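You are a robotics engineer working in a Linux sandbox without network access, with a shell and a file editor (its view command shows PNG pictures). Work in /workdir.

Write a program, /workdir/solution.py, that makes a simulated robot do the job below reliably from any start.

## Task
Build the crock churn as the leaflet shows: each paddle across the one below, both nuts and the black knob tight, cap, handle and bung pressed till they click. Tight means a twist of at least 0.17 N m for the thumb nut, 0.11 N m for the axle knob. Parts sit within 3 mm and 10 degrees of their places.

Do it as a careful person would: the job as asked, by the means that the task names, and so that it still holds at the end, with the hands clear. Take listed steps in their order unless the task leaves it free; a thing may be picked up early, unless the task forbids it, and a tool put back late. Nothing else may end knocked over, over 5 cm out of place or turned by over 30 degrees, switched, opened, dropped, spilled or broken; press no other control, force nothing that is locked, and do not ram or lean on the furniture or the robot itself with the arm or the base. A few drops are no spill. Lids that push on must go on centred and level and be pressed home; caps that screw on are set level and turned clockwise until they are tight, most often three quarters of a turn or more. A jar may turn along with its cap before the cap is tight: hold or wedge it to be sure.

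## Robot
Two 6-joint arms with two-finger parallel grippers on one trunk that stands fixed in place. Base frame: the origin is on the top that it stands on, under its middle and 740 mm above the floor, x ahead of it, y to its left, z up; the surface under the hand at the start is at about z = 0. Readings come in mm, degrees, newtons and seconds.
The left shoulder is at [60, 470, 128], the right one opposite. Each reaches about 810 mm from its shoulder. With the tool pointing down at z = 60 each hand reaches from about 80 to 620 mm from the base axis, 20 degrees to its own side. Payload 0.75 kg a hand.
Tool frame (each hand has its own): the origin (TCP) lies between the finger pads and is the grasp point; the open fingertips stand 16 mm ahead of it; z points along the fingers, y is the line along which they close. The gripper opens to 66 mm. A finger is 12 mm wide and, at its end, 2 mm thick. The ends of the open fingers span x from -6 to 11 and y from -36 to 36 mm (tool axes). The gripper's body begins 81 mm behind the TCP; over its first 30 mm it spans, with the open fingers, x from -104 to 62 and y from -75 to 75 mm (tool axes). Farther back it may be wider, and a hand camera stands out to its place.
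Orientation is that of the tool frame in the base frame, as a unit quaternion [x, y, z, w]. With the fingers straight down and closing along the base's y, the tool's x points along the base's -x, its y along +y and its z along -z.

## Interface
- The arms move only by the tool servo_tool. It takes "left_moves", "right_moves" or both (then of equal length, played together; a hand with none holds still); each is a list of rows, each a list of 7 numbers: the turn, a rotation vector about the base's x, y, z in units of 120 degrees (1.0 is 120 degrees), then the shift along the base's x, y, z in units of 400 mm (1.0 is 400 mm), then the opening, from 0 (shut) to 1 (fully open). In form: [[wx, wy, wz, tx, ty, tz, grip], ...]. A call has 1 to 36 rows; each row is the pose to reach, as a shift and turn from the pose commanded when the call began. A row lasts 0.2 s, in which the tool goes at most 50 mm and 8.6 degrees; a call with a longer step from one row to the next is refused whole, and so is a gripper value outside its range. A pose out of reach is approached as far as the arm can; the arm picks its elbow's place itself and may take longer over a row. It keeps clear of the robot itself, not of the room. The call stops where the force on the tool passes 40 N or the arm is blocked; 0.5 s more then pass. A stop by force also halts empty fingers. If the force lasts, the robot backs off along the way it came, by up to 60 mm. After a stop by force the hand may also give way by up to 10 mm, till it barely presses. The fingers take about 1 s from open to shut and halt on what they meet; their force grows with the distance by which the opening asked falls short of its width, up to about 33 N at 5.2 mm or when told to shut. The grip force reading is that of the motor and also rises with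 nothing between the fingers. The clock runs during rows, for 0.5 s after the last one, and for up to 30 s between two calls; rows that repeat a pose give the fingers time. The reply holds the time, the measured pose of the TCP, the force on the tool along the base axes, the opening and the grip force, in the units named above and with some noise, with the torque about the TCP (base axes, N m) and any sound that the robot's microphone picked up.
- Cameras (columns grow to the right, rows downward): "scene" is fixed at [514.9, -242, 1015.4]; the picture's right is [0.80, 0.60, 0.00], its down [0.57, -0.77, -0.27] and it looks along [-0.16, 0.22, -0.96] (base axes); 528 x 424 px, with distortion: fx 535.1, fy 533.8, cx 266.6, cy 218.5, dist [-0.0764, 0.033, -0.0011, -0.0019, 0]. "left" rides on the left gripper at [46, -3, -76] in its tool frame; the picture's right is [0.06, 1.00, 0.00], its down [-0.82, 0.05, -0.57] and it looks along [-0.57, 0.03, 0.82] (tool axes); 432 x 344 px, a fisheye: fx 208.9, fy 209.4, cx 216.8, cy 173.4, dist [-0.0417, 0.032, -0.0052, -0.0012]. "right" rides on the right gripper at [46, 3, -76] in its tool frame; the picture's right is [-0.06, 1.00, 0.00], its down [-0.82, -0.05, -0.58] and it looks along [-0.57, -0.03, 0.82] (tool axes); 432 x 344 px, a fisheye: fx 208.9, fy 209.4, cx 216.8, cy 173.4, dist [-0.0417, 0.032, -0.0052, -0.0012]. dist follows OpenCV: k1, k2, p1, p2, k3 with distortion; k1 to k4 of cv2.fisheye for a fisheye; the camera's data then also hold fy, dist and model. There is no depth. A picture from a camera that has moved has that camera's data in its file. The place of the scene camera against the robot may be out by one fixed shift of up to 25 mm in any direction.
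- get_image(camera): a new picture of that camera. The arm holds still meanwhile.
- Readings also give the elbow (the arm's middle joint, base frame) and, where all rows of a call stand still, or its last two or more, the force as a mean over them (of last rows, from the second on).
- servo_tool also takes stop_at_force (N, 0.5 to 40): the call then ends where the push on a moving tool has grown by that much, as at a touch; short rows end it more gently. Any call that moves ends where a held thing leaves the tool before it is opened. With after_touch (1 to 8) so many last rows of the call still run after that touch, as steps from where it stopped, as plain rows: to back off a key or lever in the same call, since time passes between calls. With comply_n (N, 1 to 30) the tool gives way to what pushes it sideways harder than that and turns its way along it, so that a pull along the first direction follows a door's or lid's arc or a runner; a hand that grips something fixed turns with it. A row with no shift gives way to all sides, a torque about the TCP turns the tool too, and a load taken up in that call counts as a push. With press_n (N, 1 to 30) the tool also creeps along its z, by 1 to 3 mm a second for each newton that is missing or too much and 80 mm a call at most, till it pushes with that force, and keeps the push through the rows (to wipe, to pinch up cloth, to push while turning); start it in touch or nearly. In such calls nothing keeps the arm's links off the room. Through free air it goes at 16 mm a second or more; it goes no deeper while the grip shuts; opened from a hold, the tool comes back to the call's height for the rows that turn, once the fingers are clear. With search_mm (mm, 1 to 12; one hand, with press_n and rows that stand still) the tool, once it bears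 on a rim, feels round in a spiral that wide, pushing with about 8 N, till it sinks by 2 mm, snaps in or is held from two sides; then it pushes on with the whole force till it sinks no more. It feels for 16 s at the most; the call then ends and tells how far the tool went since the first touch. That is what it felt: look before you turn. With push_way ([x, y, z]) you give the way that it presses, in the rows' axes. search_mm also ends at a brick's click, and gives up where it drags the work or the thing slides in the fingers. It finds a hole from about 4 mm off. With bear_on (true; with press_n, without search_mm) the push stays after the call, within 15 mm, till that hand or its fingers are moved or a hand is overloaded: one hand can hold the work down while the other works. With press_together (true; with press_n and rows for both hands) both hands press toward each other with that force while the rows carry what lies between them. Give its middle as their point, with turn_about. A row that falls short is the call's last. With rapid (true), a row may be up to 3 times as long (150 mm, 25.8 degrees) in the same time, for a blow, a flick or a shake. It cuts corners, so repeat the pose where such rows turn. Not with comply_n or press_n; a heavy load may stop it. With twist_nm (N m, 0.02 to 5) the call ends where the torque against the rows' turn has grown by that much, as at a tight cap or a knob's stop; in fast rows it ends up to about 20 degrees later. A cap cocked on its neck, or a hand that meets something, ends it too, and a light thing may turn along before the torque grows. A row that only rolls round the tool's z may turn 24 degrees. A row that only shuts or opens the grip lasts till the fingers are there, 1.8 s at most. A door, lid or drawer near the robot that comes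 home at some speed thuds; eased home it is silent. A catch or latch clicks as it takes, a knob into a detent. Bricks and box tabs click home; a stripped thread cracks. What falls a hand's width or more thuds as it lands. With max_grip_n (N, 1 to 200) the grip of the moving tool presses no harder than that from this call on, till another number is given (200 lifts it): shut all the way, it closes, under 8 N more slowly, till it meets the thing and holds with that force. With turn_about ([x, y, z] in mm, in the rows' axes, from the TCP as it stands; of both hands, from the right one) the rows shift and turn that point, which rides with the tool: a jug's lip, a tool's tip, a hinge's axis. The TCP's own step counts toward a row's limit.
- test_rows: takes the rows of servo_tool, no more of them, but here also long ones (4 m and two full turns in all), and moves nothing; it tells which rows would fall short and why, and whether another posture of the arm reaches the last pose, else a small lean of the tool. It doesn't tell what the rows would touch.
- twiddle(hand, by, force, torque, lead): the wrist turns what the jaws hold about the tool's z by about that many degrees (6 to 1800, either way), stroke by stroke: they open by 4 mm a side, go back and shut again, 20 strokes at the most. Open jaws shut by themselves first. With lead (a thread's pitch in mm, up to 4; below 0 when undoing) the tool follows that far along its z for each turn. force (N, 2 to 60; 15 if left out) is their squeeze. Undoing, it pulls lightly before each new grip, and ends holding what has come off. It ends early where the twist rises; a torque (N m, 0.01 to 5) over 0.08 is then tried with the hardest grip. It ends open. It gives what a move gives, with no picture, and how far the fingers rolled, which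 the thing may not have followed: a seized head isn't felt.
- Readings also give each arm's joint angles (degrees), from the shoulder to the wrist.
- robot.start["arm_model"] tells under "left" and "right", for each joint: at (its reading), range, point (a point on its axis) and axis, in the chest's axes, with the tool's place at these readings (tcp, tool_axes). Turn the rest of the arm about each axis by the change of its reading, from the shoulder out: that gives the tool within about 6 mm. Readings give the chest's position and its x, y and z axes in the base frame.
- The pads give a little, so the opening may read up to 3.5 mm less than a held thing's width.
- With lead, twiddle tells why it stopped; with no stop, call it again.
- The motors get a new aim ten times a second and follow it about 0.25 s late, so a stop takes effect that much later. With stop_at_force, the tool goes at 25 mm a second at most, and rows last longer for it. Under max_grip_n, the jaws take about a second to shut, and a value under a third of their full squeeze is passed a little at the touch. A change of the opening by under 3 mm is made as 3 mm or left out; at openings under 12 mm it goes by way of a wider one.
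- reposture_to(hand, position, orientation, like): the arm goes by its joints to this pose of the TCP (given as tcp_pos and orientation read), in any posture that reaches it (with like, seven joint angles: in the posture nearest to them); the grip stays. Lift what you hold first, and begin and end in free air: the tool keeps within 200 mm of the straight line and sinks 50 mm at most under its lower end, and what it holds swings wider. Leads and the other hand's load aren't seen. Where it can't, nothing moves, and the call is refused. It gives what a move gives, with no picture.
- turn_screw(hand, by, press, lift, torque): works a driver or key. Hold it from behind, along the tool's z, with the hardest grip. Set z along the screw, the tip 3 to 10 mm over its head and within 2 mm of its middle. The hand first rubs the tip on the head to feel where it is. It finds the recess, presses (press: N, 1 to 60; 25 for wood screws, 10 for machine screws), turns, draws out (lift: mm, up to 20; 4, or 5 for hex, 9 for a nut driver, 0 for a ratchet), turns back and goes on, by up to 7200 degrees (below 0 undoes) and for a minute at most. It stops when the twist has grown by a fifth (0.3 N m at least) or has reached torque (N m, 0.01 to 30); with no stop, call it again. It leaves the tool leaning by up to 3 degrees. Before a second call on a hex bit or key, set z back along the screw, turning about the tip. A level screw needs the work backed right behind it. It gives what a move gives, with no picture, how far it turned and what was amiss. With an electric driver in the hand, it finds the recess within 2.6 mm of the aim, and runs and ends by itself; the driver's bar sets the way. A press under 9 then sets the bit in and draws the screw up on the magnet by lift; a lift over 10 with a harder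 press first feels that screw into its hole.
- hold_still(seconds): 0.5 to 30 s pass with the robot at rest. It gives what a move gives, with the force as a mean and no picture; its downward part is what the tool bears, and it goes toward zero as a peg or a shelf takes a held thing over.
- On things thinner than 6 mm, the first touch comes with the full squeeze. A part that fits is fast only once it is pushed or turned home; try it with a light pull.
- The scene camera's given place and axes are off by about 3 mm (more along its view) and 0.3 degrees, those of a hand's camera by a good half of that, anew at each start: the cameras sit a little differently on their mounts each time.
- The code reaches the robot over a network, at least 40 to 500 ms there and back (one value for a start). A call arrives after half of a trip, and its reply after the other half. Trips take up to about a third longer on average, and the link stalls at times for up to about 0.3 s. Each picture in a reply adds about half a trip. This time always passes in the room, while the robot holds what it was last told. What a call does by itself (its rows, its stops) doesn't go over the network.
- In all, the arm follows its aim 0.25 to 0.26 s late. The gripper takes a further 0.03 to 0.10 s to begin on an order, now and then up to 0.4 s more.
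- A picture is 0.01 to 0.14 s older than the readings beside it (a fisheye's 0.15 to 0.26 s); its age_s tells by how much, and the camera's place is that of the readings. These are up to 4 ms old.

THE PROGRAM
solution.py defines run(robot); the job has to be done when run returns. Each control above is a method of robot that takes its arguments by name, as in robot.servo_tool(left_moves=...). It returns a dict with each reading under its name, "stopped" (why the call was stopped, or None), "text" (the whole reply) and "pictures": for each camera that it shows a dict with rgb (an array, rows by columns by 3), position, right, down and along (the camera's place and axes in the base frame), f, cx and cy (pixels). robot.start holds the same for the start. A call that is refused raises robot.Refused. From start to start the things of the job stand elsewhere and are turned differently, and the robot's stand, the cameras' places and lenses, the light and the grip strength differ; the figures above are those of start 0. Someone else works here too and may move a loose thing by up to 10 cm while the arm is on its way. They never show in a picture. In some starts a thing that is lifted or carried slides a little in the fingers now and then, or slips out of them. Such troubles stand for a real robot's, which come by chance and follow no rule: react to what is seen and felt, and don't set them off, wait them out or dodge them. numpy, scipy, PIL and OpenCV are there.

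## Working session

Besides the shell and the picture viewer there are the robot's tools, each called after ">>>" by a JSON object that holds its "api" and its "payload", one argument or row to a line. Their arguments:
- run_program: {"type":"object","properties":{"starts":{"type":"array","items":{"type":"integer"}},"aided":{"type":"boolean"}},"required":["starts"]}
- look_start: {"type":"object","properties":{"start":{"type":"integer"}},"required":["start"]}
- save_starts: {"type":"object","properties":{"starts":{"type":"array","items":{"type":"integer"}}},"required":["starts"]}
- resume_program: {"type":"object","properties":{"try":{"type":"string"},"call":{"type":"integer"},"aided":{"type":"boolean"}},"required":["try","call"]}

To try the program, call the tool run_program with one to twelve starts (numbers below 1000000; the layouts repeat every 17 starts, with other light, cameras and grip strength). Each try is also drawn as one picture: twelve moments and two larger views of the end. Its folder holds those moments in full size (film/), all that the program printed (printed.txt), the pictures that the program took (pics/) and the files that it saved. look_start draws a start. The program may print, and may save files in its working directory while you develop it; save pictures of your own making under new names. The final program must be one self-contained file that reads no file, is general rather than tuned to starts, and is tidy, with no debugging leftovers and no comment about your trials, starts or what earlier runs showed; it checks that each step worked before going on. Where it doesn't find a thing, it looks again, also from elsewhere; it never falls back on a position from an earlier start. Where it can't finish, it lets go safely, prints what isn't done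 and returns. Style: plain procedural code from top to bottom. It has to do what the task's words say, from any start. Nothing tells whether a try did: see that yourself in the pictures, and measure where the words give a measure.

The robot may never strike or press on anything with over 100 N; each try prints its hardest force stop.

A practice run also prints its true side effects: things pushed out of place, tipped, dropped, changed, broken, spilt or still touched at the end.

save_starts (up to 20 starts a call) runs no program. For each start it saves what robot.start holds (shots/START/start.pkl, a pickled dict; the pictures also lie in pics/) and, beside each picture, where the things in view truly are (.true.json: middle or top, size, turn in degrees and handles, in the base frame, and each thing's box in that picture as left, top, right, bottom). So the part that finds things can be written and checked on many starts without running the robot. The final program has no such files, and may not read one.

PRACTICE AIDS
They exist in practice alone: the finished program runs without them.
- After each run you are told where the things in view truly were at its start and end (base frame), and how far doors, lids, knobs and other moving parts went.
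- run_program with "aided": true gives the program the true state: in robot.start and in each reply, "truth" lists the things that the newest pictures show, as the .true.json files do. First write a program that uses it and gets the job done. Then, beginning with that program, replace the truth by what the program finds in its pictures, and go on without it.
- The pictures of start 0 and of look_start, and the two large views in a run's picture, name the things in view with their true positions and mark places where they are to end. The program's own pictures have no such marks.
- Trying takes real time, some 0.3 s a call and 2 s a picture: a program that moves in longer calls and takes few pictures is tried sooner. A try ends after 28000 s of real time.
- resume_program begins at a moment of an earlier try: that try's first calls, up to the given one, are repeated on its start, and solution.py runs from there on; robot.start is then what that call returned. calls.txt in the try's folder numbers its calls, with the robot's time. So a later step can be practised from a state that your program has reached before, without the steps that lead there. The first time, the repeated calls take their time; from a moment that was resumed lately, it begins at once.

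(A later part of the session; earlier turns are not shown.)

```bash
cd /workdir; cat src/30_shapes.py src/40_world.py
```

```text
# ---------------------------------------------------------------- the things, in mm, each standing on z = 0
# solids and marks give edges, unseen only hides them, bulk is what the hand must keep off; period is the turn after
# which the thing looks the same; width, floor and jaws tell how it is gripped: how wide it is there, how low the
# fingertips may go, and along which of its directions (degrees) the jaws may close. tint bounds the top's log
# brightness, redness and yellowness against the board's, and the log brightness of its middle against the rest.

ANY = range(0, 360, 15)
BOARD = np.array([368.5, 144])
LUGS = [stroke((s * x0, y0, 84), (s * x1, y1, 84)) for s in (-1, 1)
        for x0, y0, x1, y1 in ((79.7, -9.8, 79.7, 9.8), (60, -9.8, 79.7, -9.8), (60, 9.8, 79.7, 9.8))]
BLADES = [block(16.2, 2.8, 0, 11.6, x) for x in (-27.3, 27.3)]
TEETH = [stroke(about(2, a) @ (10, s * .9, 11.6), about(2, a) @ (15.3, s * .6, 11.6)) for a in np.radians(range(18, 360, 36)) for s in (-1, 1)]
SHEET = [(-210, -96.3, 3.7), (210, -96.3, 3.7), (210, 55.7, 264.5), (-210, 55.7, 264.5)]
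BORED = (-1, -.2, -.3, -9), (1, .25, .7, -.35)
SHAPES = dict(
    crock=dict(solids=[rod(2.2, 84, 104, x) for x in (-70, 70)],
               marks=[ring(58.3, 84), ring(49.8, 84), ring(10.8, 22.5), ring(4, 22.5)] + LUGS,
               unseen=[rod(57.5, 0, 83.5, bore=50.5)] + [block(10, 9.3, 76, 83.5, x) for x in (-69, 69)],
               face=84, size=80, period=180),
    shaft=dict(solids=[rod(8.8, 15, 18), block(5, 5, 18, 96.5), rod(2.7, 98.5, 108)],
               bulk=[rod(9, 0, 18), rod(7.1, 18, 98), rod(2.7, 98, 108)],
               face=55, size=9, top=108, period=90, width=10, floor=76, jaws=(0, 90, 180, 270)),
    paddle=dict(solids=[rod(12, 0, 12.4)] + BLADES, marks=[frame(5.2, 5.2, 12.4)],
                face=12, size=44, top=12.4, period=180, width=24, floor=0, jaws=np.arange(0, 360, 7.5), beside=BLADES,
                ends=[dict(at=(x, 0), width=5.6, jaws=(90, 270), beside=[rod(12, 0, 12.4)]) for x in (-32, 32)]),
    plate=dict(solids=[block(83, 59, 0, 9.7), rod(12.9, 9.7, 21.4, 0, -37.1, 9.25), rod(4.5, 9.7, 31, 0, 45.5), rod(2.1, 31, 40.8, 0, 45.5)],
               marks=[ring(7.65, 9.7), ring(3.55, 9.7, -70), ring(3.55, 9.7, 70)],
               face=10, size=100, top=21.4, period=360, width=26, floor=10, at=(0, -37.1), jaws=[a for a in ANY if 45 <= a % 180 <= 135]),
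    nut=dict(solids=[rod(12.1, 2.3, 11.8)], marks=[ring(3.3, 11.8)], tint=BORED,
             face=12, size=12, period=0, width=24.5, top=12, floor=0, jaws=ANY),
    pinion=dict(solids=[], marks=[ring(9.6, 11.6), frame(5.3, 5.3, 11.6)] + TEETH, unseen=[rod(14, 0, 11.5)], bulk=[rod(15, 0, 12)],
                tint=BORED, spins=(0, -15, 15), face=12, size=15, top=12, period=180, width=28, floor=0, jaws=range(0, 360, 36)),
    cap=dict(solids=[rod(8.6, 0, 10, rims=1)], marks=[ring(7.7, 13.7)], unseen=[rod(7.5, 10, 13.5)],
             tint=((-1, .22, -.3, -.2), (.3, 2, .15, .3)), face=13, size=9, top=14, period=0, width=17.5, floor=0, jaws=ANY),
    wheel=dict(solids=[rod(10.8, 7.8, 21.8, bore=5.45), rod(2.7, 7.8, 20.4, 0, 23.7)], marks=[ring(29.25, 7.8)],
               unseen=[rod(34, 0, 7.7)], bulk=[rod(35, 0, 8), rod(11, 8, 22), rod(3, 8, 21, 0, 23.7)], spins=(0, -10, 10, -20, 20),
               face=8, size=35, top=22, period=360, width=21.6, floor=8, jaws=np.arange(22.5, 360, 45), beside=[rod(7, 8, 21, 0, 23.7)],
               ends=[dict(width=21.6, jaws=ANY)]),
    knob=dict(solids=[rod(11.9, .5, 11.9)], tint=((-3, -.2, -.3, -.15), (.05, .08, -.02, .2)),
              face=12, size=12, period=0, width=24, top=12, floor=0, jaws=ANY),
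    handle=dict(solids=[rod(7.8, 0, 38, rims=1)], marks=[ring(8.3, 48.5)], unseen=[rod(9, 41, 47)], bulk=[rod(9.5, 0, 50)],
                tint=((.05, -.15, -.08, -.15), (.6, .12, .25, .15)), face=25, size=9.5, top=50, period=0, width=18, floor=24, jaws=ANY),
    bung=dict(solids=[rod(7.9, 0, 9.6), rod(11.9, 9.6, 19)], marks=[ring(10, 21)], unseen=[rod(9.8, 19, 20.8)],
              tint=((0, -.07, .02, -.15), (.5, .15, .3, .15)), face=19, size=12, top=21, period=0, width=24, floor=10, jaws=ANY),
    leaflet=dict(solids=[], marks=[stroke(SHEET[i - 1], SHEET[i])[::3] for i in range(4)],
                 bulk=[dict(block(210, 78, 0, 265, 0, -18.5), slope=1.72)], face=100, size=230, period=360),
    board=dict(solids=[], marks=[frame(*BOARD, 0)[::3]], face=0, size=250, period=180),
    headroom=dict(solids=[block(*BOARD, 0, 110)], size=400),
    socket=dict(solids=[rod(14, 0, 14)], size=14), rack=dict(solids=[block(60, 59, -12, 0)], size=84))
STANDS = dict(shaft='socket', plate='rack')             # what these parts stand on at first
FINGERS = dict(solids=[], marks=[stroke(c[i], c[i + 1]) for c in (finger_lines(66, -1), finger_lines(66, 1)) for i in (0, 2, 3)])


# ---------------------------------------------------------------- where arms, cameras and things truly are
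# One Kalman filter holds, for each arm, 6 joint offsets and 3 sags; then 6 errors of the scene camera; then the
# churn's x, y and yaw, and the height of the board.

SLOT = dict(left=0, right=9, scene=18, churn=24)
LOOSE = np.array([4, 4, .3, .003, .003, .12])          # how far a lying thing may be from where it was last seen
FIXED = np.array([.1, .1, .15, .002, .002, .002])
ARM_DOUBT = np.radians([.6, .9, .7, 2.5, 2, 3, .9, .7, .7])
GOOD = .42                                             # share of its edges that a thing must show


def start_filter(start):
    S['x'] = np.r_[np.zeros(27), 10.]
    S['cov'] = np.diag(np.r_[ARM_DOUBT / 9, ARM_DOUBT / 9, 14, 14, 14, .006, .006, .006, 50, 50, .3, 1.5] ** 2)
    for hand in HANDS:
        pic = start['pictures'][hand]
        given = inv(pose(*read_pose(start, hand))) @ camera_pose(pic)
        T, _, score = fit(as_view(pic), FINGERS, inv(given), np.array([1.5, 1.5, 2, .002, .002, .002]), reaches=(8, 6, 4, 3, 2, 1.5))
        S[hand].update(mount=inv(T) if score > .6 else given, last_look=S[hand]['q'])


def flex(hand, q, x=None):
    """True joint angles less the read ones."""
    x = (S['x'] if x is None else x)[SLOT[hand]:]
    a, b, c = np.cos([q[1], q[2] - q[1], q[2] - q[1] + q[4]])
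    return x[:6] + np.array([0, -x[6] * (.6 * a + .35 * b + .08 * c), x[7] * (.8 * b + .2 * c), 0, x[8] * c, 0])


def tool(hand, q=None, x=None):
    q = S[hand]['q'] if q is None else q
    return pose(*chain(hand, q + flex(hand, q, x))[2:])


def reading_for(hand, T):
    """The joint readings at which the tool truly is at T."""
    q = joints(hand, T[:3, 3], T[:3, :3])
    return q - flex(hand, q - flex(hand, q))


def camera(view, x=None):
    x, name = S['x'] if x is None else x, view['name']
    if name == 'scene':
        return nudged(camera_pose(view), x[SLOT['scene']:SLOT['churn']])
    return tool(name, view['q'], x) @ S[name]['mount']


def base(x=None):
    x, y, yaw, z = (S['x'] if x is None else x)[SLOT['churn']:]
    return flat(x, y, z, yaw)


def board(x=None):
    return flat(z=base(x)[2, 3])


def loosen(mm):
    """The crock stands loose: allow for its having been pushed so far."""
    i = SLOT['churn'] + np.arange(3)
    S['cov'][i, i] += np.square([mm, mm, mm / 70])


def look(name, reply=None):
    reply = reply or S['robot'].get_image(camera=name)
    view = dict(as_view(reply['pictures'][name]), name=name)
    if name != 'scene':
        arm, i = S[name], SLOT[name] + np.arange(6)
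        hide_fingers(view, arm['mount'], arm['gap'] + 1.5 * bool(arm['held']))
        S['cov'][i, i] += (.002 * min(np.abs(arm['q'] - arm['last_look'])[:5].max(), .5) * np.array([.5, .5, .7, 1, 1, 1])) ** 2
        view['q'] = arm['last_look'] = arm['q']
    return view


def part(name, k=0):
    return [t for t in S['things'] if t['name'] == name][k]


def lying(name):
    return [t for t in S['things'] if t['name'] == name and t['state'] == 'lying']


def where(thing, x=None):
    """A thing's pose: in a hand, on the churn, or lying on the board."""
    if thing['state'] == 'held':
        return tool(thing['hand'], x=x) @ thing['pose']
    return (base(x) if thing['state'] == 'built' else board(x)) @ thing['pose']


def hiders(view, but):
    C = inv(camera(view))
    return [(t['shape'], C @ where(t)) for t in S['things'] if t['shape'] is not but['shape'] and t['state'] in ('held', 'built')]


def measure(view, thing, spread, guess=None, learn=True, shape=None, **how):
    """Fit a thing where it is expected, within spread, and let the filter learn from it. Gives its pose and a score."""
    x, P = S['x'], S['cov']
    T0 = inv(camera(view)) @ where(thing)
    J = np.column_stack([apart(T0, inv(camera(view, x + e)) @ where(thing, x + e)) / 1e-5 for e in np.eye(len(x)) * 1e-5])
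    cov = J @ P @ J.T + np.diag(np.square(spread))
    T, told, score = fit(view, shape or thing['shape'], T0 if guess is None else inv(camera(view)) @ guess, cov,
                         hiders(view, thing), prior=T0, **how)
    if learn and score > GOOD:
        gain = P @ J.T @ inv(cov)
        S['x'] = x + gain @ apart(T0, T)
        P = P - gain @ (cov - inv(told + inv(cov))) @ gain.T
        S['cov'] = (P + P.T) / 2
    return camera(view) @ T, score


def yaws_near(shape, yaw, span):
    """The turns worth trying for a shape, within span degrees of yaw."""
    span = min(span, shape['period'] / 2)
    return yaw + np.radians(np.linspace(-span, span, 2 * int(span / min(170 / shape['size'], 12)) + 1))


def in_sight(view, thing, W):
    """The share of a thing's edges that the view would show if it stood at W."""
    T, shape = inv(camera(view)) @ W, thing['shape']
    return len(seen_edges(view, shape, T, hiders(view, thing))[0]) / len(outline(shape, inv(T)[:3, 3])) * (T[2, 3] > 0)


def see_landmark(view, radius=0):
    """Measure the crock, or the plate once it covers it; where it is not as expected, search ever wider."""
    mark, best = S['landmark'], (0, None, S['cov'].copy())
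    for radius, span, slack, shown, enough in ((radius, 8, 0, .1, .68), (14, 10, 8, .15, .5), (110, 45, 50, .4, 0)):
        W = where(mark)
        loosen(slack)
        found = search(view, camera(view), mark['shape'], W, radius, yaws_near(mark['shape'], yaw_of(W), span), 2) if radius else []
        for guess in [None] + [T for _, T in found]:
            T, score = measure(view, mark, FIXED, guess, learn=False)
            if score > (max(best[0] + .08, .52) if slack else best[0]) and in_sight(view, mark, T) > shown:
                best = score, guess, S['cov'].copy()
        if best[0] > enough:
            break
    S['cov'] = best[2]
    return measure(view, mark, FIXED, best[1])[1] if best[0] else 0


def spun(shape):
    """The turns that a thing may have made unnoticed."""
    return [flat(yaw=a) for a in np.radians(shape.get('spins', [0]))]


def see_lying(view, thing, radius, span):
    """Find a lying thing again within radius and span (degrees) of where it was; true if it was found."""
    W, shape, was = where(thing), thing['shape'], thing['pose']
    tries = []
    for _, T in search(view, camera(view), shape, W, radius, yaws_near(shape, yaw_of(W), span)):
        thing['pose'] = flat(T[0, 3], T[1, 3], was[2, 3], yaw_of(T))
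        tries.append((measure(view, thing, LOOSE, learn=False)[1], thing['pose']))
    score, thing['pose'] = max(tries + [(0, was)], key=first)
    if score < GOOD:
        thing['pose'] = was
        return False
    T, score = measure(view, thing, LOOSE)
    thing['pose'] = flat(T[0, 3], T[1, 3], was[2, 3], yaw_of(T))
    thing['score'] = score
    return True


def see_held(view, thing, spread):
    """Measure how a thing sits in the fingers, even if it has slid there. spread is given along the tool's axes."""
    eye = inv(tool(thing['hand'], view['q'])) @ camera(view)

    def tried(G, reaches=(6, 4, 3, 2, 1.5, 1.2)):
        A = np.kron(np.eye(2), G[:3, :3].T)
        A[:3, 3:] = np.cross(G[:3, :3].T @ (PINCH - G[:3, 3]), G[:3, :3]).T
        T, _, score = fit(view, thing['shape'], inv(eye) @ G, A @ np.diag(np.square(spread)) @ A.T, reaches=reaches)
        off = apart(thing['pose'], eye @ T)
        return score - .02 * min(norm(off[:3]) + 12 * norm(off[3:]), 4), score, eye @ T
    best = max([tried(thing['pose'], (2, 1.5, 1.2))] + [tried(thing['pose'] @ U) for U in spun(thing['shape'])], key=first)
    if best[1] < GOOD + .04:
        slides = [pose(PINCH + (x, 0, z), about(1, a)) @ pose(-PINCH) for x, z, a in product((-4, 0, 4), (-4, 0, 5), np.linspace(-.54, .54, 7))]
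        best = max(best, *(tried(U @ thing['pose']) for U in slides), key=first)
    if best[1] > GOOD:
        thing['pose'] = best[2]
    return best[1]


def see_built(view, thing, spread):
    """Measure how a part stands in the churn."""
    def tried(U):
        return measure(view, dict(thing, pose=thing['pose'] @ U), spread, learn=False)[::-1]
    score, T = max(map(tried, spun(thing['shape'])), key=first)
    if score < GOOD + .1:
        shifts = [flat(x, y) for x, y in product((-1.7 * spread[0], 0, 1.7 * spread[0]), repeat=2)]
        score, T = max((score, T), *map(tried, shifts), key=first)
    if score > GOOD:
        thing['pose'] = inv(base()) @ T
    return score
```

```bash
cd /workdir; cat src/50_plan.py src/60_grasp.py
```

```text
# ---------------------------------------------------------------- planning and moving

PINCH = np.array([2.5, 0, 10])                         # where the pads meet a thing, in the tool's axes
TIP = np.array([3.7, 0, 16])                           # the middle of the shut fingertips
GRIPPER = np.array([(x, y, -81) for x in np.linspace(-104, 62, 9) for y in np.linspace(-1, 1, 7) * (75 if abs(x) < 30 else 42)]
                   + [(x, y, z) for x, z in ((40, -66), (64, -72)) for y in (-22, 0, 22)])


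def hand_points(gap):
    """Points on the outside of fingers, gripper and camera, in the tool's axes."""
    cuts = np.array([(16, -1.5, 8.5, 2.5), (-20, -15, 16, 18), (-34, -21, 27, 36), (-55, -29, 27, 42)])
    cuts = np.vstack([np.linspace(a, b, n, endpoint=False) for a, b, n in zip(cuts, cuts[1:], (8, 2, 2))] + [cuts[-1]])
    pts = [(x, s * (gap / 2 + y), z) for z, x0, x1, w in cuts for x in (x0, (x0 + x1) / 2, x1) for y in (1, w) for s in (-1, 1)]
    return np.vstack([pts, GRIPPER])


def bulk(shape):
    return shape.get('bulk') or shape['solids'] + shape.get('unseen', [])


def distance(solids, P):
    """How far each of the points P is from the solids."""
    out = []
    for s in solids:
        d = P[:, :2] - s['at']
        if 'r' in s:
            r = np.hypot(*d.T)
            side = np.maximum(r - s['r'], s['bore'] - r if s['bore'] else -99)
        else:
            e = np.abs(d) - s['half']
            side = np.hypot(*np.maximum(e, 0).T) + np.minimum(e.max(1), 0)
        over = P[:, 2] - s['z'][1]
        if 'slope' in s:
            over = np.maximum(over, (P[:, 2] - s['slope'] * (d[:, 1] + s['half'][1])) / np.hypot(1, s['slope']))
        out.append(np.hypot(np.maximum(side, 0), np.maximum(over, 0)) + np.minimum(np.maximum(side, over), 0))
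    return np.min(out, 0)


def obstacles(but=None, near=None):
    """The solids of all that stands about; with near, only those round that pose that rise over it."""
    world = []
    for thing in S['things']:
        if thing['state'] in ('lying', 'built', 'fixed') and thing is not but:
            W, solids = where(thing), bulk(thing['shape'])
            if near is not None:
                close = norm((W - near)[:2, 3]) < 170 + thing['shape']['size']
                solids = [s for s in solids if close and W[2, 3] + s['z'][1] > near[2, 3] + 1]
            world += [(solids, inv(W))] if solids else []
    return world


def room(P, world):
    """The least distance from the points P to the obstacles."""
    return min([distance(solids, apply(U, P)).min() for solids, U in world] + [99])


def body_points(thing):
    pts = []
    for s in bulk(thing['shape']):
        edge = ring(s['r'], s['z'][0], *s['at']) if 'r' in s else frame(*s['half'], s['z'][0], *s['at'])
        pts.append(edge[::4, :3])
    return np.vstack(pts)


def link_room(hand, q):
    """How far the links stay from the leaflet."""
    q = q + flex(hand, q)
    elbow, wrist = chain(hand, q)[:2]
    shoulder, tilt = S[hand]['shoulder'], q[1] + .197
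    knee = shoulder + 300 * np.array([np.cos(tilt) * np.cos(q[0]), np.cos(tilt) * np.sin(q[0]), np.sin(tilt)])
    side = 35 * np.array([-np.sin(q[0]), np.cos(q[0]), 0])
    P = np.vstack([np.linspace(shoulder, knee, 31)[10:] + i * side for i in (-1, 0, 1)] + [np.linspace(elbow, wrist, 16)])
    return distance(bulk(SHAPES['leaflet']), apply(inv(where(part('leaflet'))), P)).min() - 29


def arm_room(hand, q):
    """How far the arm stays from the leaflet and the robot's post; below zero also where a joint would be near its end."""
    ends = np.degrees([q[1] - .2, q[2] - .2, q[4] - .2, 2.18 - q[4], 1.9 - abs(q[3]), 2.95 - abs(q[5])]).min()
    if ends < 0:
        return ends
    return min(link_room(hand, q), np.hypot(*apply(pose(*chain(hand, q)[2:]), GRIPPER)[:, :2].T).min() - 36)


def guarded(hand, path):
    """The path, unless it would take the arm into the leaflet."""
    if min(link_room(hand, q) for q in path) < min(-2, link_room(hand, S[hand]['q']) - 2):
        raise Trouble('the %s arm cannot get there past the leaflet' % hand)
    return path


def can_reach(hand, T):
    q = joints(hand, T[:3, 3], T[:3, :3])
    return arm_room(hand, q) > 0


def raised(T, dz):
    return flat(z=dz) @ T


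def grasp(shape, jaws, lean):
    """A thing's pose in the tool's axes, with the jaws closing along jaws and the fingers leaning about that line."""
    drop = (16 - PINCH[2]) * np.cos(lean) + (8.5 - PINCH[0]) * abs(np.sin(lean))
    R = pointing(jaws - np.pi / 2, lean)
    return inv(pose(np.r_[shape.get('at', (0, 0)), shape['floor'] + 2 + drop] - R @ PINCH, R))


def go(hand, T, step=40, **how):
    return follow(hand, guarded(hand, line(hand, S[hand]['q'], reading_for(hand, T), step)), **how)


def heading(hand, P):
    return np.arctan2(*(P - S[hand]['shoulder'])[1::-1])


def pointing(toward, lean):
    """The tool's axes with the fingers down and leaning out that way, its camera on the near side."""
    return about(2, toward) @ about(1, np.pi - lean)


def lifted_clear(hand, T, height=0, points=TIP[None]):
    """T raised till all the points are over the height; leaned and drawn in as far as the arm needs for that."""
    toward = np.r_[(T[:3, 3] - S[hand]['shoulder'])[:2], 0]
    toward /= norm(toward)
    for lean in np.radians([0, 6, 12, 18, 24, 30]):
        U = pose(T[:3, 3], turn(lean * np.cross(toward, UP)) @ T[:3, :3])
        U = raised(U, max(0, height - apply(U, points)[:, 2].min()))
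        if can_reach(hand, U):
            break
    return U


def rise(hand, height, step=10):
    go(hand, lifted_clear(hand, raised(tool(hand), height)), step, learn=False)


def travel(hand, T, grip=None):
    """Take the hand to T over everything that stands in between."""
    arm, world, T = S[hand], obstacles(), lifted_clear(hand, T)
    points = hand_points(arm['gap'] if grip is None else max(arm['gap'], 66 * grip))
    if arm['held']:
        points = np.vstack([points, apply(arm['held']['pose'], body_points(arm['held']))])
    now = tool(hand)
    need = min(18, room(apply(now, points), world) - 2, room(apply(T, points), world) - 2)
    spare = min(16, arm_room(hand, arm['q']), arm_room(hand, reading_for(hand, T))) - 1
    for height in range(0, 260, 20):
        q0, q1 = [reading_for(hand, lifted_clear(hand, U, height, points)) for U in (now, T)]
        across = arc(hand, q0, q1, 40)
        P = np.vstack([apply(tool(hand, q), points) for q in across])
        if (room(P, world) > max(need, min(18, height / 6)) and min(arm_room(hand, q) for q in across) > spare
                and P[:, 2].min() > min(board()[2, 3] + 15, apply(T, points)[:, 2].min() - 1)):
            break
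    end = reading_for(hand, T)
    path = across if np.abs(q0 - arm['q']).max() < .01 else line(hand, arm['q'], q0, 30) + across
    if np.abs(end - q1).max() > .01:
        path = path + line(hand, q1, end, 25)
    if arm['lost']:
        if np.abs(q0 - arm['q']).max() > .01:
            follow(hand, line(hand, arm['q'], q0, 30))
        reposture(hand, arm['q'])
        return travel(hand, T, grip)
    if fell_short(follow(hand, guarded(hand, path), grip=grip)):
        raise Trouble('the %s arm was stopped on its way' % hand)
    if norm((tool(hand) - T)[:3, 3]) > 14:
        reposture(hand, end)


def resting(hand):
    """The readings at which a dip will leave the joints."""
    arm = S[hand]
    return arm['q'].copy() if arm['rest'] is None else arm['aim'] + arm['rest']


def wrist_for(hand, T, point):
    """Readings that put a point of the tool where T has it, with azimuth and bend left as they stand."""
    q, free = resting(hand), [1, 3, 4, 5]

    def miss(q):
        U = tool(hand, q)
        return np.r_[apply(U, point) - apply(T, point), 50 * rotvec(U[:3, :3] @ T[:3, :3].T)[2]]
    for _ in range(3):
        J = np.column_stack([(miss(q + e) - miss(q)) / 1e-5 for e in np.eye(6)[free] * 1e-5])
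        q[free] -= np.linalg.solve(J.T @ J + np.eye(4), J.T @ miss(q))
    return q


def lifted(hand, q, height):
    """q with the whole arm swung up about the shoulder by that height."""
    return q + np.eye(6)[1] * height / norm((chain(hand, q)[2] - S[hand]['shoulder'])[:2])


def dip(hand, T, point, height=0., step=3, free=True):
    """Swing the arm about its shoulder till a point of the tool is so high over its place in T. The other joints
    shake loose meanwhile and come to rest at steady offsets from their aims, so this is the finest move there is."""
    arm = S[hand]
    rest, goal, end = arm['rest'], wrist_for(hand, T, point), arm['q'].copy()
    end[1] = lifted(hand, goal, height)[1]
    reply = follow(hand, arc(hand, arm['q'], end, step), learn=free, shift=(goal - resting(hand)) * (0, 0, 0, 1, 1, 1))
    if not arm['lost']:
        now = arm['q'] - arm['aim']
        arm['rest'] = rest if not free else now if rest is None else .4 * rest + .6 * now
    return reply


def settle(hand, T, point, height, step=10):
    """Stand so high over T that a dip ends there, with the last millimetres left to the wrist."""
    arm = S[hand]
    for _ in range(3):
        goal = lifted(hand, reading_for(hand, T), height + 8)
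        if arm['rest'] is None:
            follow(hand, guarded(hand, line(hand, arm['q'], goal, step)))
        elif norm(apart(tool(hand, wrist_for(hand, T, point)), T)[3:]) > np.radians(1.2):
            back = lifted(hand, goal, 8) - (np.sign(goal[0] - arm['q'][0]) * .012, 0, .015, 0, 0, 0)
            follow(hand, [back] * 2 + arc(hand, back, goal, 6))
        else:
            return
        dip(hand, T, point, height)


def lower(hand, T):
    """Dip till the pads are at T, and again where the arm has stuck short of it."""
    for _ in range(3):
        dip(hand, T, PINCH, step=5)
        if (tool(hand) - T)[2, 3] < 1.8:
            return


def set_jaws(hand, gap, **how):
    send(hand, [S[hand]['aim']], [min(gap / 66, 1.)], **how)


def parking(hand):
    return pose(S[hand]['shoulder'] * (1, 1.05, 0) + (310, 0, 300), about(1, np.pi))


def park(hand):
    if norm((tool(hand) - parking(hand))[:3, 3]) > 40:
        travel(hand, parking(hand))


# ---------------------------------------------------------------- choosing a grasp, taking up and setting down

SLIP = np.array([2, .4, 2, .03, .08, .08])             # how far a thing may sit from where the fingers were set on it


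def leans_to(most, step=6):
    return np.radians([0] + [s * a for a in range(step, most + 1, step) for s in (1, -1)])


def pose_cost(hand, T, points, world, lift):
    """What it costs to have the tool at T and to lift it from there; inf where that cannot be."""
    qs = [joints(hand, T[:3, 3] + dz * UP, T[:3, :3]) for dz in (0, lift)]
    spare = min(arm_room(hand, q) for q in qs)
    clear = room(apply(T, points), world) if spare > 0 else 0
    if clear < 2:
        return np.inf
    return np.degrees(np.arccos(min(-T[2, 2], 1))) + 40 / min(clear, 12) + 300 / min(spare + 2, 26) + 2 * qs[0][5] ** 2 + max(0, 45 - np.degrees(qs[0][2])) ** 2 / 25


def jaws_free(shape, G, gap):
    """How far the fingers stay from the other parts of the thing that they grip."""
    return distance(shape['beside'], apply(inv(G), hand_points(gap)[:60])).min() if 'beside' in shape else 99


def grasp_costs(hand, thing, shape, W, gap, lift, leans, falls=(0,), shove=False):
    """What each grasp of a thing at W costs, by jaws and lean, and how far above W the hand has to stay.
    With shove, the closing fingers may turn the thing."""
    world, points = obstacles(thing, W), hand_points(gap)
    costs = np.full((len(shape['jaws']), len(leans)), np.inf)
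    stays = np.zeros(costs.shape)
    for i, j in np.ndindex(costs.shape):
        G = grasp(shape, np.radians(shape['jaws'][i]), leans[j])
        T = W @ inv(G)
        if not can_reach(hand, raised(T, falls[-1])) or apply(inv(G), points)[:, 2].min() < shape['floor'] + 1:
            continue
        free = jaws_free(shape, G, gap if shove else shape['width'])
        for fall in falls if free > (2 if shove else .3) else ():
            costs[i, j] = pose_cost(hand, raised(T, fall), points, world, lift - fall) + fall / 4 + 12 / (2 + min(free, 6))
            stays[i, j] = fall
            if np.isfinite(costs[i, j]):
                break
    return costs, stays


def plan_direct(thing, W, job):
    """The best hand and grasp for taking a thing from W straight to its seat."""
    shape, ways, leans = SHAPES[job['name']], [dict(cost=np.inf)], leans_to(job['lean'])
    jaws = np.array(shape['jaws'])
    turns = jaws[None] - jaws[:, None]
    for hand in HANDS:
        if hand not in job['costs']:
            job['costs'][hand] = grasp_costs(hand, thing, shape, seat(job), shape['width'] + 8, job['clear'] + 22, leans, job['falls'])
        put, stays = job['costs'][hand]
        if np.isfinite(put.min()):
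            take = grasp_costs(hand, thing, shape, W, shape['width'] + 18, 45, leans)[0]
            total = take[:, None] + put[None] + np.where(turns % (shape['period'] or 1), np.inf, 0)[..., None]
            i, k, j = np.unravel_index(total.argmin(), total.shape)
            ways.append(dict(cost=total[i, k, j], hand=hand, shape=shape, grasp=grasp(shape, np.radians(jaws[i]), leans[j]),
                             gap=shape['width'] + 18, turn=np.radians(turns[i, k]), fall=stays[k, j]))
    return min(ways, key=lambda way: way['cost'])


def on_board(W, margin=0):
    return all(np.abs((inv(where(part('board'))) @ W)[:2, 3]) < BOARD - margin)


def arm_length(job, P):
    """How far the places P are from the nearest shoulder whose hand can do the job."""
    return np.min([np.linalg.norm(P - S[h]['shoulder'], axis=-1) + 999 * np.isinf(job['costs'][h][0].min()) for h in HANDS], 0)


def free_spots(thing, job, hand):
    """Places on the board, or on the plate while that lies there, from which a thing is easily brought to its seat."""
    grid = tiles(where(part('board')), BOARD - max(thing['shape']['size'], 35), 5)
    free = np.min([distance(solids, apply(U, grid)) for solids, U in obstacles(thing)], 0) - thing['shape']['size']
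    far, spots = np.linalg.norm(grid - S[hand]['shoulder'], axis=1), []
    for k in np.argsort(np.maximum(arm_length(job, grid), 500) + np.maximum(far, 540) - np.minimum(free, 40)):
        if free[k] > 15 and len(spots) < 6 and all(norm(grid[k] - p) > 25 for p in spots):
            spots.append(grid[k])
    plate = part('plate')
    return spots + [apply(where(plate), (x, 0, 10)) for x in (-48, 48) if plate['state'] == 'lying' and plate is not thing]


def plan_spot(thing, job, hand, G):
    """Where to set down a thing that is held as G, so that it can be taken up well; and what that costs."""
    shape, points, puts = thing['shape'], hand_points(thing['shape']['width'] + 14), []
    for p in free_spots(thing, job, hand):
        world, here = obstacles(thing, pose(p)), []
        for yaw in np.radians(ANY):
            spot = flat(*p, yaw)
            if room(apply(spot, body_points(thing)), world) > 12:
                here.append((pose_cost(hand, spot @ inv(G), points, world, 45), spot))
        puts += sorted(here, key=first)[:3 if shape['period'] else 1]
    puts = [(cost / 3 + min(plan_direct(thing, spot, job)['cost'], arm_length(job, spot[:3, 3])), spot) for cost, spot in puts if np.isfinite(cost)]
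    return min(puts + [(np.inf, None)], key=first)


def turned_free(shape, G):
    """A grasp after the closing fingers have turned the thing till they are clear of its other parts."""
    turns = sorted(np.radians(range(-60, 61, 3)), key=abs)
    return next((G @ flat(yaw=a) for a in turns if jaws_free(shape, G @ flat(yaw=a), shape['width']) > 0), G)


def holds(thing):
    """How a thing may be held, with the opening for it, in groups; the later ones are for tight corners."""
    shape = thing['shape']
    groups = [[(shape, 66 if 'beside' in shape else shape['width'] + 22)], [(shape, shape['width'] + 10)]]
    return groups + [[(dict(shape, **end), end['width'] + 9) for end in shape.get('ends', [])]]


def plan_relay(thing, job):
    """The easiest grasp of a thing by any hand, however it leans, for moving it to a better spot."""
    ways, leans = [dict(cost=np.inf)], leans_to(54, 3)
    for group in holds(thing):
        for (shape, gap), hand in product(group, HANDS):
            take = grasp_costs(hand, thing, shape, where(thing), gap, 45, leans, shove=True)[0]
            i, j = np.unravel_index(take.argmin(), take.shape)
            if np.isfinite(take[i, j]):
                G = grasp(shape, np.radians(shape['jaws'][i]), leans[j])
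                cost, spot = plan_spot(thing, job, hand, turned_free(shape, G))
                ways.append(dict(cost=take[i, j] + cost, hand=hand, shape=shape, grasp=G, gap=gap, spot=spot))
        if any(np.isfinite(way['cost']) for way in ways):
            break
    return min(ways, key=lambda way: way['cost'])


def use(hand):
    """Get the other arm out of the way."""
    park(HANDS[1 - HANDS.index(hand)])


def look_at(P, hands=HANDS, least=150):
    """Take a picture of the place P with a hand's camera, from as near as is safe."""
    ways, world, points = [], obstacles(), hand_points(66)
    for hand, swing, lean, rise in product(hands, np.radians(range(-90, 91, 30)), np.radians([0, 15, 30]), (0, 30, 60, 100)):
        R = pointing(heading(hand, P) + swing, lean)
        sight, eye = R @ (-.34, 0, .94), R @ S[hand]['mount'][:3, 3]
        T = pose(P - eye + sight * (max(least, P[2] + 50) + rise + eye[2] - P[2]) / sight[2], R)
        if can_reach(hand, T) and room(apply(T, points), world) > 15:
            far = np.abs(reading_for(hand, T) - S[hand]['q']).max()
            ways.append((pose_cost(hand, T, points, world, 0) + rise / 3 + 5 * far, hand, T))
    if not ways:
        raise Trouble('no hand can look there')
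    _, hand, T = min(ways, key=first)
    use(hand)
    travel(hand, T, grip=1.)
    return dict(look(hand), place=P)


def find_again(thing, hand, radius, span):
    if not see_lying(look(hand), thing, radius, span):
        raise Trouble('the %s is not where it was' % thing['name'])


def mind_held(view, thing, spread):
    if see_held(view, thing, spread) < GOOD:
        raise Trouble('the %s cannot be made out in the fingers' % thing['name'])


def take_up(thing, way):
    """Take a thing up; false if it turns out to lie otherwise than the grasp was planned for."""
    hand, shape, G, planned = way['hand'], way['shape'], way['grasp'], where(thing)
    arm, clear = S[hand], shape['top'] + 3 - shape['floor']
    use(hand)
    travel(hand, raised(planned @ inv(G), max(45, clear + 15)), grip=way['gap'] / 66)
    find_again(thing, hand, 25, 180 if shape['size'] < 40 else 20)
    moved = apart(planned, where(thing))
    if norm(moved[:2]) > 15 or abs(moved[5]) > np.radians(10):
        return False
    settle(hand, where(thing) @ inv(G), PINCH, clear, 15)
    find_again(thing, hand, 6, 6)
    for stand in S['things']:
        if stand['name'] == STANDS.get(thing['name']) and norm((where(stand) - where(thing))[:3, 3]) < 30:
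            stand['pose'] = thing['pose']
    T = where(thing) @ inv(G)
    settle(hand, T, PINCH, clear)
    lower(hand, T)
    G = inv(tool(hand)) @ where(thing)
    set_jaws(hand, 0)
    if abs(arm['gap'] + 1.5 - shape['width']) > 4:
        raise Trouble('the fingers missed the %s' % thing['name'])
    G[1, 3] -= apply(G, np.r_[shape.get('at', (0, 0)), shape['floor'] + 8])[1]
    thing.update(state='held', hand=hand, shape=shape, origin=where(thing), pose=turned_free(shape, G))
    arm['held'] = thing
    go(hand, lifted_clear(hand, raised(T, 30)), 10)
    mind_held(look(hand), thing, SLIP)
    return True


def let_go(thing, state, W, gap):
    hand = thing['hand']
    set_jaws(hand, gap)
    S[hand]['held'] = None
    thing.update(state=state, shape=SHAPES[thing['name']], pose=inv(base() if state == 'built' else board()) @ W)


def set_down(thing, job, spot):
    """Lay a held thing where it is best taken up again; failing that, on the given spot."""
    hand = thing['hand']
    if norm((where(thing) - seat(job))[:2, 3]) < 20 and height_of(thing, job) < job['clear'] + 15:
        rise(hand, job['clear'] + 20 - height_of(thing, job), 8)
    cost, best = plan_spot(thing, job, hand, thing['pose'])
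    spot = best if np.isfinite(cost) and thing['name'] != 'shaft' else spot
    travel(hand, raised(spot, 25) @ inv(thing['pose']))
    see_held(look(hand), thing, SLIP)
    go(hand, raised(spot, 4) @ inv(thing['pose']), 10)
    go(hand, raised(spot, -3) @ inv(thing['pose']), 3, learn=False)
    W = where(thing)
    let_go(thing, 'lying', flat(W[0, 3], W[1, 3], spot[2, 3], yaw_of(W)), thing['shape']['width'] + 14)
    rise(hand, 40, 12)
```

```bash
cd /workdir; cat src/65_survey.py src/80_run.py
```

```text
# ---------------------------------------------------------------- finding everything

SURE = .5                                              # the score from which a thing counts as found


def new_thing(name, T, state='lying'):
    return dict(name=name, shape=SHAPES[name], pose=T, state=state)


def upright(T, z):
    return flat(T[0, 3], T[1, 3], z, yaw_of(T))


def unfold():
    """From the start, with nothing known yet: raise the hands and swing them out to the sides."""
    for hand in HANDS:
        reposture(hand, S[hand]['q'])
        high = lifted(hand, S[hand]['q'], 340 - tool(hand)[2, 3])
        follow(hand, arc(hand, S[hand]['q'], high, 40) + arc(hand, high, reading_for(hand, parking(hand)), 40))


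def likeliest(view, shape, W, half, span, most):
    """The best matches of an upright shape in a rectangle round W, turned by up to span degrees from it."""
    C, yaws = camera(view), yaws_near(shape, yaw_of(W), span)
    radius = min(max(norm((C - W)[:3, 3]) / (20 if shape['face'] > 22 else 9), 30), max(half))
    found = [match for P in tiles(W, half, radius / 1.2) for match in search(view, C, shape, flat(*P), radius, yaws)]
    best = []
    for _, T in sorted(found, key=first, reverse=True):
        if len(best) < most and all(norm((T - U)[:3, 3]) > 6 for U in best):
            best.append(T)
    return best


def find_crock(view):
    def tried(T):
        S['x'][SLOT['churn']:][:3] = T[0, 3], T[1, 3], yaw_of(T)
        return measure(view, part('crock'), FIXED, learn=False)[1]
    tried(max(likeliest(view, SHAPES['crock'], board() @ flat(380), (260, 330), 90, 6), key=tried, default=base()))
    return measure(view, part('crock'), FIXED)[1] > SURE


def find_fixture(view, thing, guesses, half, span):
    """Find the board or the leaflet near one of the guesses; true if it was found."""
    def tried(T):
        return measure(view, dict(thing, pose=inv(board()) @ T), np.array([20, 20, .3, .002, .002, .05]), learn=False)[::-1]
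    found = [tried(T) for W in guesses for T in likeliest(view, thing['shape'], W, half, span, 8)]
    score, T = max(found + [(SURE, None)], key=first)
    if score > SURE:
        thing['pose'] = upright(T, thing['pose'][2, 3])
    return score > SURE


def find_ground(view):
    """Find the crock, the board under it and the leaflet beside it, which tells the churn's back from its front."""
    if not (find_crock(view) and find_fixture(view, part('board'), [base()], (120, 120), 12)):
        return False
    sides = [base() @ flat(yaw=a) @ flat(0, 240, -10) for a in (0, np.pi)]
    facing = [W for W in sides if (inv(W) @ camera(view))[:3, 3] @ (0, -.87, .5) > 300]
    if not find_fixture(view, part('leaflet'), facing, (130, 70), 14):
        return False
    S['x'][SLOT['churn'] + 2] += np.pi * (abs(wrap(yaw_of(where(part('leaflet'))) - yaw_of(base()))) > np.pi / 2)
    return True


def calibrate(hand):
    """Learn anew how an arm truly stands, from the churn as its camera sees it."""
    mark, i = S['landmark'], SLOT[hand] + np.arange(9)
    S['cov'][i, i] += ARM_DOUBT ** 2
    for least, enough in ((150, .62), (230, .55), (190, .47)):
        view, W = look_over(apply(base(), 84 * UP), [hand], least), where(mark)
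        guesses = [T for dz in range(-24, 25, 8)
                   for _, T in search(view, camera(view), mark['shape'], raised(W, dz), 40, yaws_near(mark['shape'], yaw_of(W), 12), 2)]
        score, guess = max([(measure(view, mark, FIXED, T, learn=False)[1], T) for T in guesses] + [(0, W)], key=first)
        if score > enough:
            return measure(view, mark, FIXED, guess)
    raise Trouble('the churn cannot be made out from the %s hand' % hand)


def get_bearings(start):
    """Find the ground plan in the scene camera, then bring that and both hands to terms on the crock."""
    S['things'] = [new_thing('crock', flat(), 'built'), new_thing('board', flat(), 'fixed'), new_thing('leaflet', flat(z=-10), 'fixed')]
    S['landmark'] = part('crock')
    start_filter(start)
    unfold()
    for reply in (None, start):
        start_filter(start)
        view = look('scene', reply)
        if find_ground(view):
            break
    else:
        raise Trouble('the crock and the leaflet cannot be found')
    for hand in sorted(HANDS, key=lambda hand: -norm(S[hand]['shoulder'] - where(part('leaflet'))[:3, 3])):
        fixtures = [(thing, inv(camera(view)) @ where(thing)) for thing in (part('board'), part('leaflet'))]
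        calibrate(hand)
        see_landmark(view)
        for thing, T in fixtures:
            find_fixture(view, thing, [upright(camera(view) @ T, where(thing)[2, 3])], (25, 25), 2)
    S['stood'] = base()


def look_over(P, hands=HANDS, least=150):
    """Look at a place, keeping over anything that may stand on the board."""
    S['things'].append(new_thing('headroom', part('board')['pose'], 'fixed'))
    try:
        return look_at(P, hands, least)
    finally:
        S['things'].pop()


def off_tint(view, shape, T):
    """By how much the colours of a thing's top, at T in the camera's axes, miss those of its kind."""
    if 'tint' not in shape:
        return 0
    if 'ground' not in view:
        uv = pixels(view, apply(inv(camera(view)), tiles(where(part('board')), BOARD - 10, 6)))
        view['ground'] = np.median(sample(view['image'], uv[sample(view['clear'], uv, cv2.INTER_NEAREST) > 0]), 0)
    P = np.vstack([shape['top'] * UP, ring(.55 * shape['size'], shape['top'])[:, :3]])
    top = np.log((sample(view['image'], pixels(view, apply(T, P))) + 8) / (view['ground'] + 8))
    r, g, b = np.median(top[1:], 0)
    tint = np.array([(r + g + b) / 3, r - g, g - b, top[0].mean() - (r + g + b) / 3])
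    return min(2 * np.abs(tint - np.clip(tint, *shape['tint'])).sum(), .4)


def judged(views, name, W):
    """A thing supposed at W, scored and placed by the three views that show that place best."""
    W = W if on_board(W) else upright(W, board()[2, 3] - 10)
    thing, shape = new_thing(name, inv(board()) @ W), SHAPES[name]

    def worth(view):
        return (view['f'] / norm((camera(view) - W)[:3, 3])) ** 2 * max(in_sight(view, thing, W) - .6, 1e-6)
    marks = []
    for weight, view in sorted(((worth(view), view) for view in views), key=first, reverse=True)[:3]:
        C = camera(view)
        for _, U in search(view, C, shape, W, 14, yaws_near(shape, yaw_of(W), 180 if shape['size'] < 40 else 6), 1):
            T, _, score = fit(view, shape, inv(C) @ U, LOOSE + (0, 0, 2, .01, .01, 0), hiders(view, thing))
            marks.append((weight, score - off_tint(view, shape, T) - .015 * max(abs((C @ T - W)[2, 3]) - 4, 0), C @ T))
    score = sum(weight * score for weight, score, _ in marks) / (sum(map(first, marks)) + 1e-3) - .12 * (not on_board(W))
    return dict(thing, score=score, pose=upright(marks[0][2] if marks else W, thing['pose'][2, 3]))


def stands_free(thing):
    """Whether a thing could stand there: outside the crock, in nothing but its own stand, and not in the air."""
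    stand = next((t for t in S['things'] if t['name'] == STANDS.get(thing['name'])), None)
    W, world = where(thing), obstacles(stand)
    P = apply(W, np.vstack([body_points(thing), (0, 0, 0)]) * (.8, .8, 0))
    if thing['pose'][2, 3] > 15:
        return room(P + 4 * UP, world) > -1 and room(P[-1:] - 4 * UP, world) < 0
    return room(P + 4 * UP, world) > -1 and norm((W - base())[:2, 3]) > 60


def proposals(view, name, count):
    """Where a view suggests things of a kind: on the board, and on the plate or, for that itself, on its rack."""
    W = where(part('board'))
    areas = [(W, BOARD + 30)] if view['name'] == 'scene' else [(upright(pose(view['place']), W[2, 3]), (130, 130))]
    if name == 'plate':
        areas += [(raised(W, 12), half) for W, half in areas]
    else:
        areas += [(raised(where(t), 10), (80, 56)) for t in S['things'] if t['name'] == 'plate']
    return [T for W, half in areas for T in likeliest(view, SHAPES[name], W, half, 180, count + (4 if view['name'] == 'scene' else 1))]


def take_stock(views, wanted):
    """Find the wanted things, the large ones first. The scene camera proposes, and where that fails the hands do."""
    def missing(name):
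        return wanted.count(name) - len(lying(name))
    S['things'] = [t for t in S['things'] if t['state'] != 'lying']
    for kinds in (['plate'], ['wheel'], ['paddle'], ['shaft'], [name for name in SHAPES if 'tint' in SHAPES[name]]):
        found = []
        for sources, enough in ((views[:1], SURE + .06), (views[1:], SURE - .04)):
            found += [judged(views, name, W) for name in kinds if missing(name)
                      for view in sources for W in proposals(view, name, missing(name))]
            for thing in sorted(found, key=lambda t: -t['score']):
                if thing['score'] > enough and missing(thing['name']) and stands_free(thing):
                    S['things'].append(thing)


def survey(todo):
    """Find the parts for the jobs still to do: from afar with the arms out of the way, then from close above."""
    for hand in HANDS:
        park(hand)
    views = [look('scene')]
    see_landmark(views[0])
    for P in sorted(tiles(where(part('board')), BOARD, 100), key=lambda P: P[1]):
        try:
            views.append(look_over(P))
        except Trouble as trouble:
            print('Passing over a part of the board: %s.' % trouble)
    take_stock(views, [job['name'] for job in todo])
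    for job in todo:
        job['costs'] = {}
    for name, stand in STANDS.items():
        if lying(name) and all(t['name'] != stand for t in S['things']):
            S['things'].append(new_thing(stand, part(name)['pose'], 'fixed'))


# ---------------------------------------------------------------- the whole job, and what to do when a step fails

def free_hands(job):
    """Put down or let go of what the hands have, and lift them clear."""
    for hand in HANDS:
        arm, thing = S[hand], S[hand]['held']
        if thing and grips_it(hand):
            set_down(thing, job, thing['origin'])
        elif thing:
            arm['held'], thing['state'] = None, 'lying'
        if tool(hand)[2, 3] < 220:
            set_jaws(hand, max(arm['gap'], SHAPES[job['name']]['width'] + 10) * (arm['gap'] > 3), max_grip_n=200)
            rise(hand, 45)


def look_at_seat(job):
    """The best match of the part on its seat, at any height, with its score."""
    home = as_built(job)
    view = inspect(home, HANDS, 190)
    things = [dict(home, pose=raised(home['pose'], height)) for height in np.arange(0, job['entry'] + 5, 5)]
    return max(((see_built(view, thing, np.array([1.5, 1.5, 2.5, .05, .05, .15])), thing) for thing in things), key=first)


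def recover(job, todo, doubt_arms):
    """After trouble, find out where the part has got to: onto its seat, or somewhere on the board."""
    thing, hand = job['thing'], job['thing'].get('hand')
    was_held = thing['state'] == 'held' and grips_it(hand)
    if was_held and thing['name'] == 'shaft':
        return rise(hand, 20)
    free_hands(job)
    if doubt_arms:
        for side in HANDS:
            calibrate(side)
    if was_held:
        return
    thing['state'] = 'lying'
    S['things'] = [t for t in S['things'] if t is not thing]
    score, found = look_at_seat(job) if hand else (0, None)
    if score < SURE + .15:
        survey(todo)
        others = lying(job['name'])
        if score < GOOD or len(others) == [j['name'] for j in todo].count(job['name']) and min(t['score'] for t in others) > score:
            job['finished'] = False
            return
    job['thing'] = dict(found, hand=hand)
    S['things'].append(job['thing'])
    resumable = job['finish'] in (screw_home, press_home) and is_home(found, job, job['level'] + 2)
    if not is_home(found, job):
        job['finished'] = False
    if not (resumable or is_home(found, job)):
        job['thing'].update(state='lying', pose=inv(board()) @ upright(where(found), where(found)[2, 3]))


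def put_in(job, todo):
    """Fetch a job's part, put it in and check it; a part that is on its seat already is only finished."""
    if job['thing'] is None or job['thing']['state'] == 'lying':
        if not lying(job['name']):
            survey(todo)
        if not lying(job['name']):
            raise Trouble('the %s cannot be found' % job['name'])
        if job['name'] == 'nut':
            find_stud(job)
        fetch(job)
    thing = job['thing']
    if thing['state'] == 'held':
        engage(thing, job)
    if not job['finished'] and (thing['state'] == 'held' or job['finish'] in (screw_home, press_home)):
        job['finish'](thing, job)
    job['finished'] = True
    check(thing, job)


def insist(job, todo):
    """Do a job, with a few fresh tries after trouble; true if it is done."""
    for attempt in range(8):
        try:
            if attempt and job['thing']:
                recover(job, todo, attempt == 3)
            put_in(job, todo)
            return True
        except (Trouble, S['robot'].Refused) as trouble:
            print('Trouble with the %s: %s.' % (job['name'], trouble))
    return False


def withdraw(job):
    """Leave the hands empty and clear. What cannot be put back is lowered where it is till it touches."""
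    try:
        free_hands(job)
    except (Trouble, S['robot'].Refused):
        for hand in HANDS:
            thing, S[hand]['held'] = S[hand]['held'], None
            if thing:
                go(hand, raised(tool(hand), (board() - where(thing))[2, 3]), 8, learn=False, stop_at_force=20)
                let_go(thing, 'lying', where(thing), 66)
                rise(hand, 60)


def run(robot):
    S.clear()
    S['robot'], todo = robot, jobs()
    for hand in HANDS:
        new_arm(robot.start, hand)
    note(robot.start)
    try:
        get_bearings(robot.start)
        while todo and insist(todo[0], todo):
            todo.pop(0)
        if todo:
            withdraw(todo[0])
        for hand in HANDS:
            park(hand)
    except (Trouble, robot.Refused) as trouble:
        print('Stopped: %s.' % trouble)
    print('Not done: %s.' % ', '.join(job['name'] for job in todo) if todo else 'The churn is built.')
```

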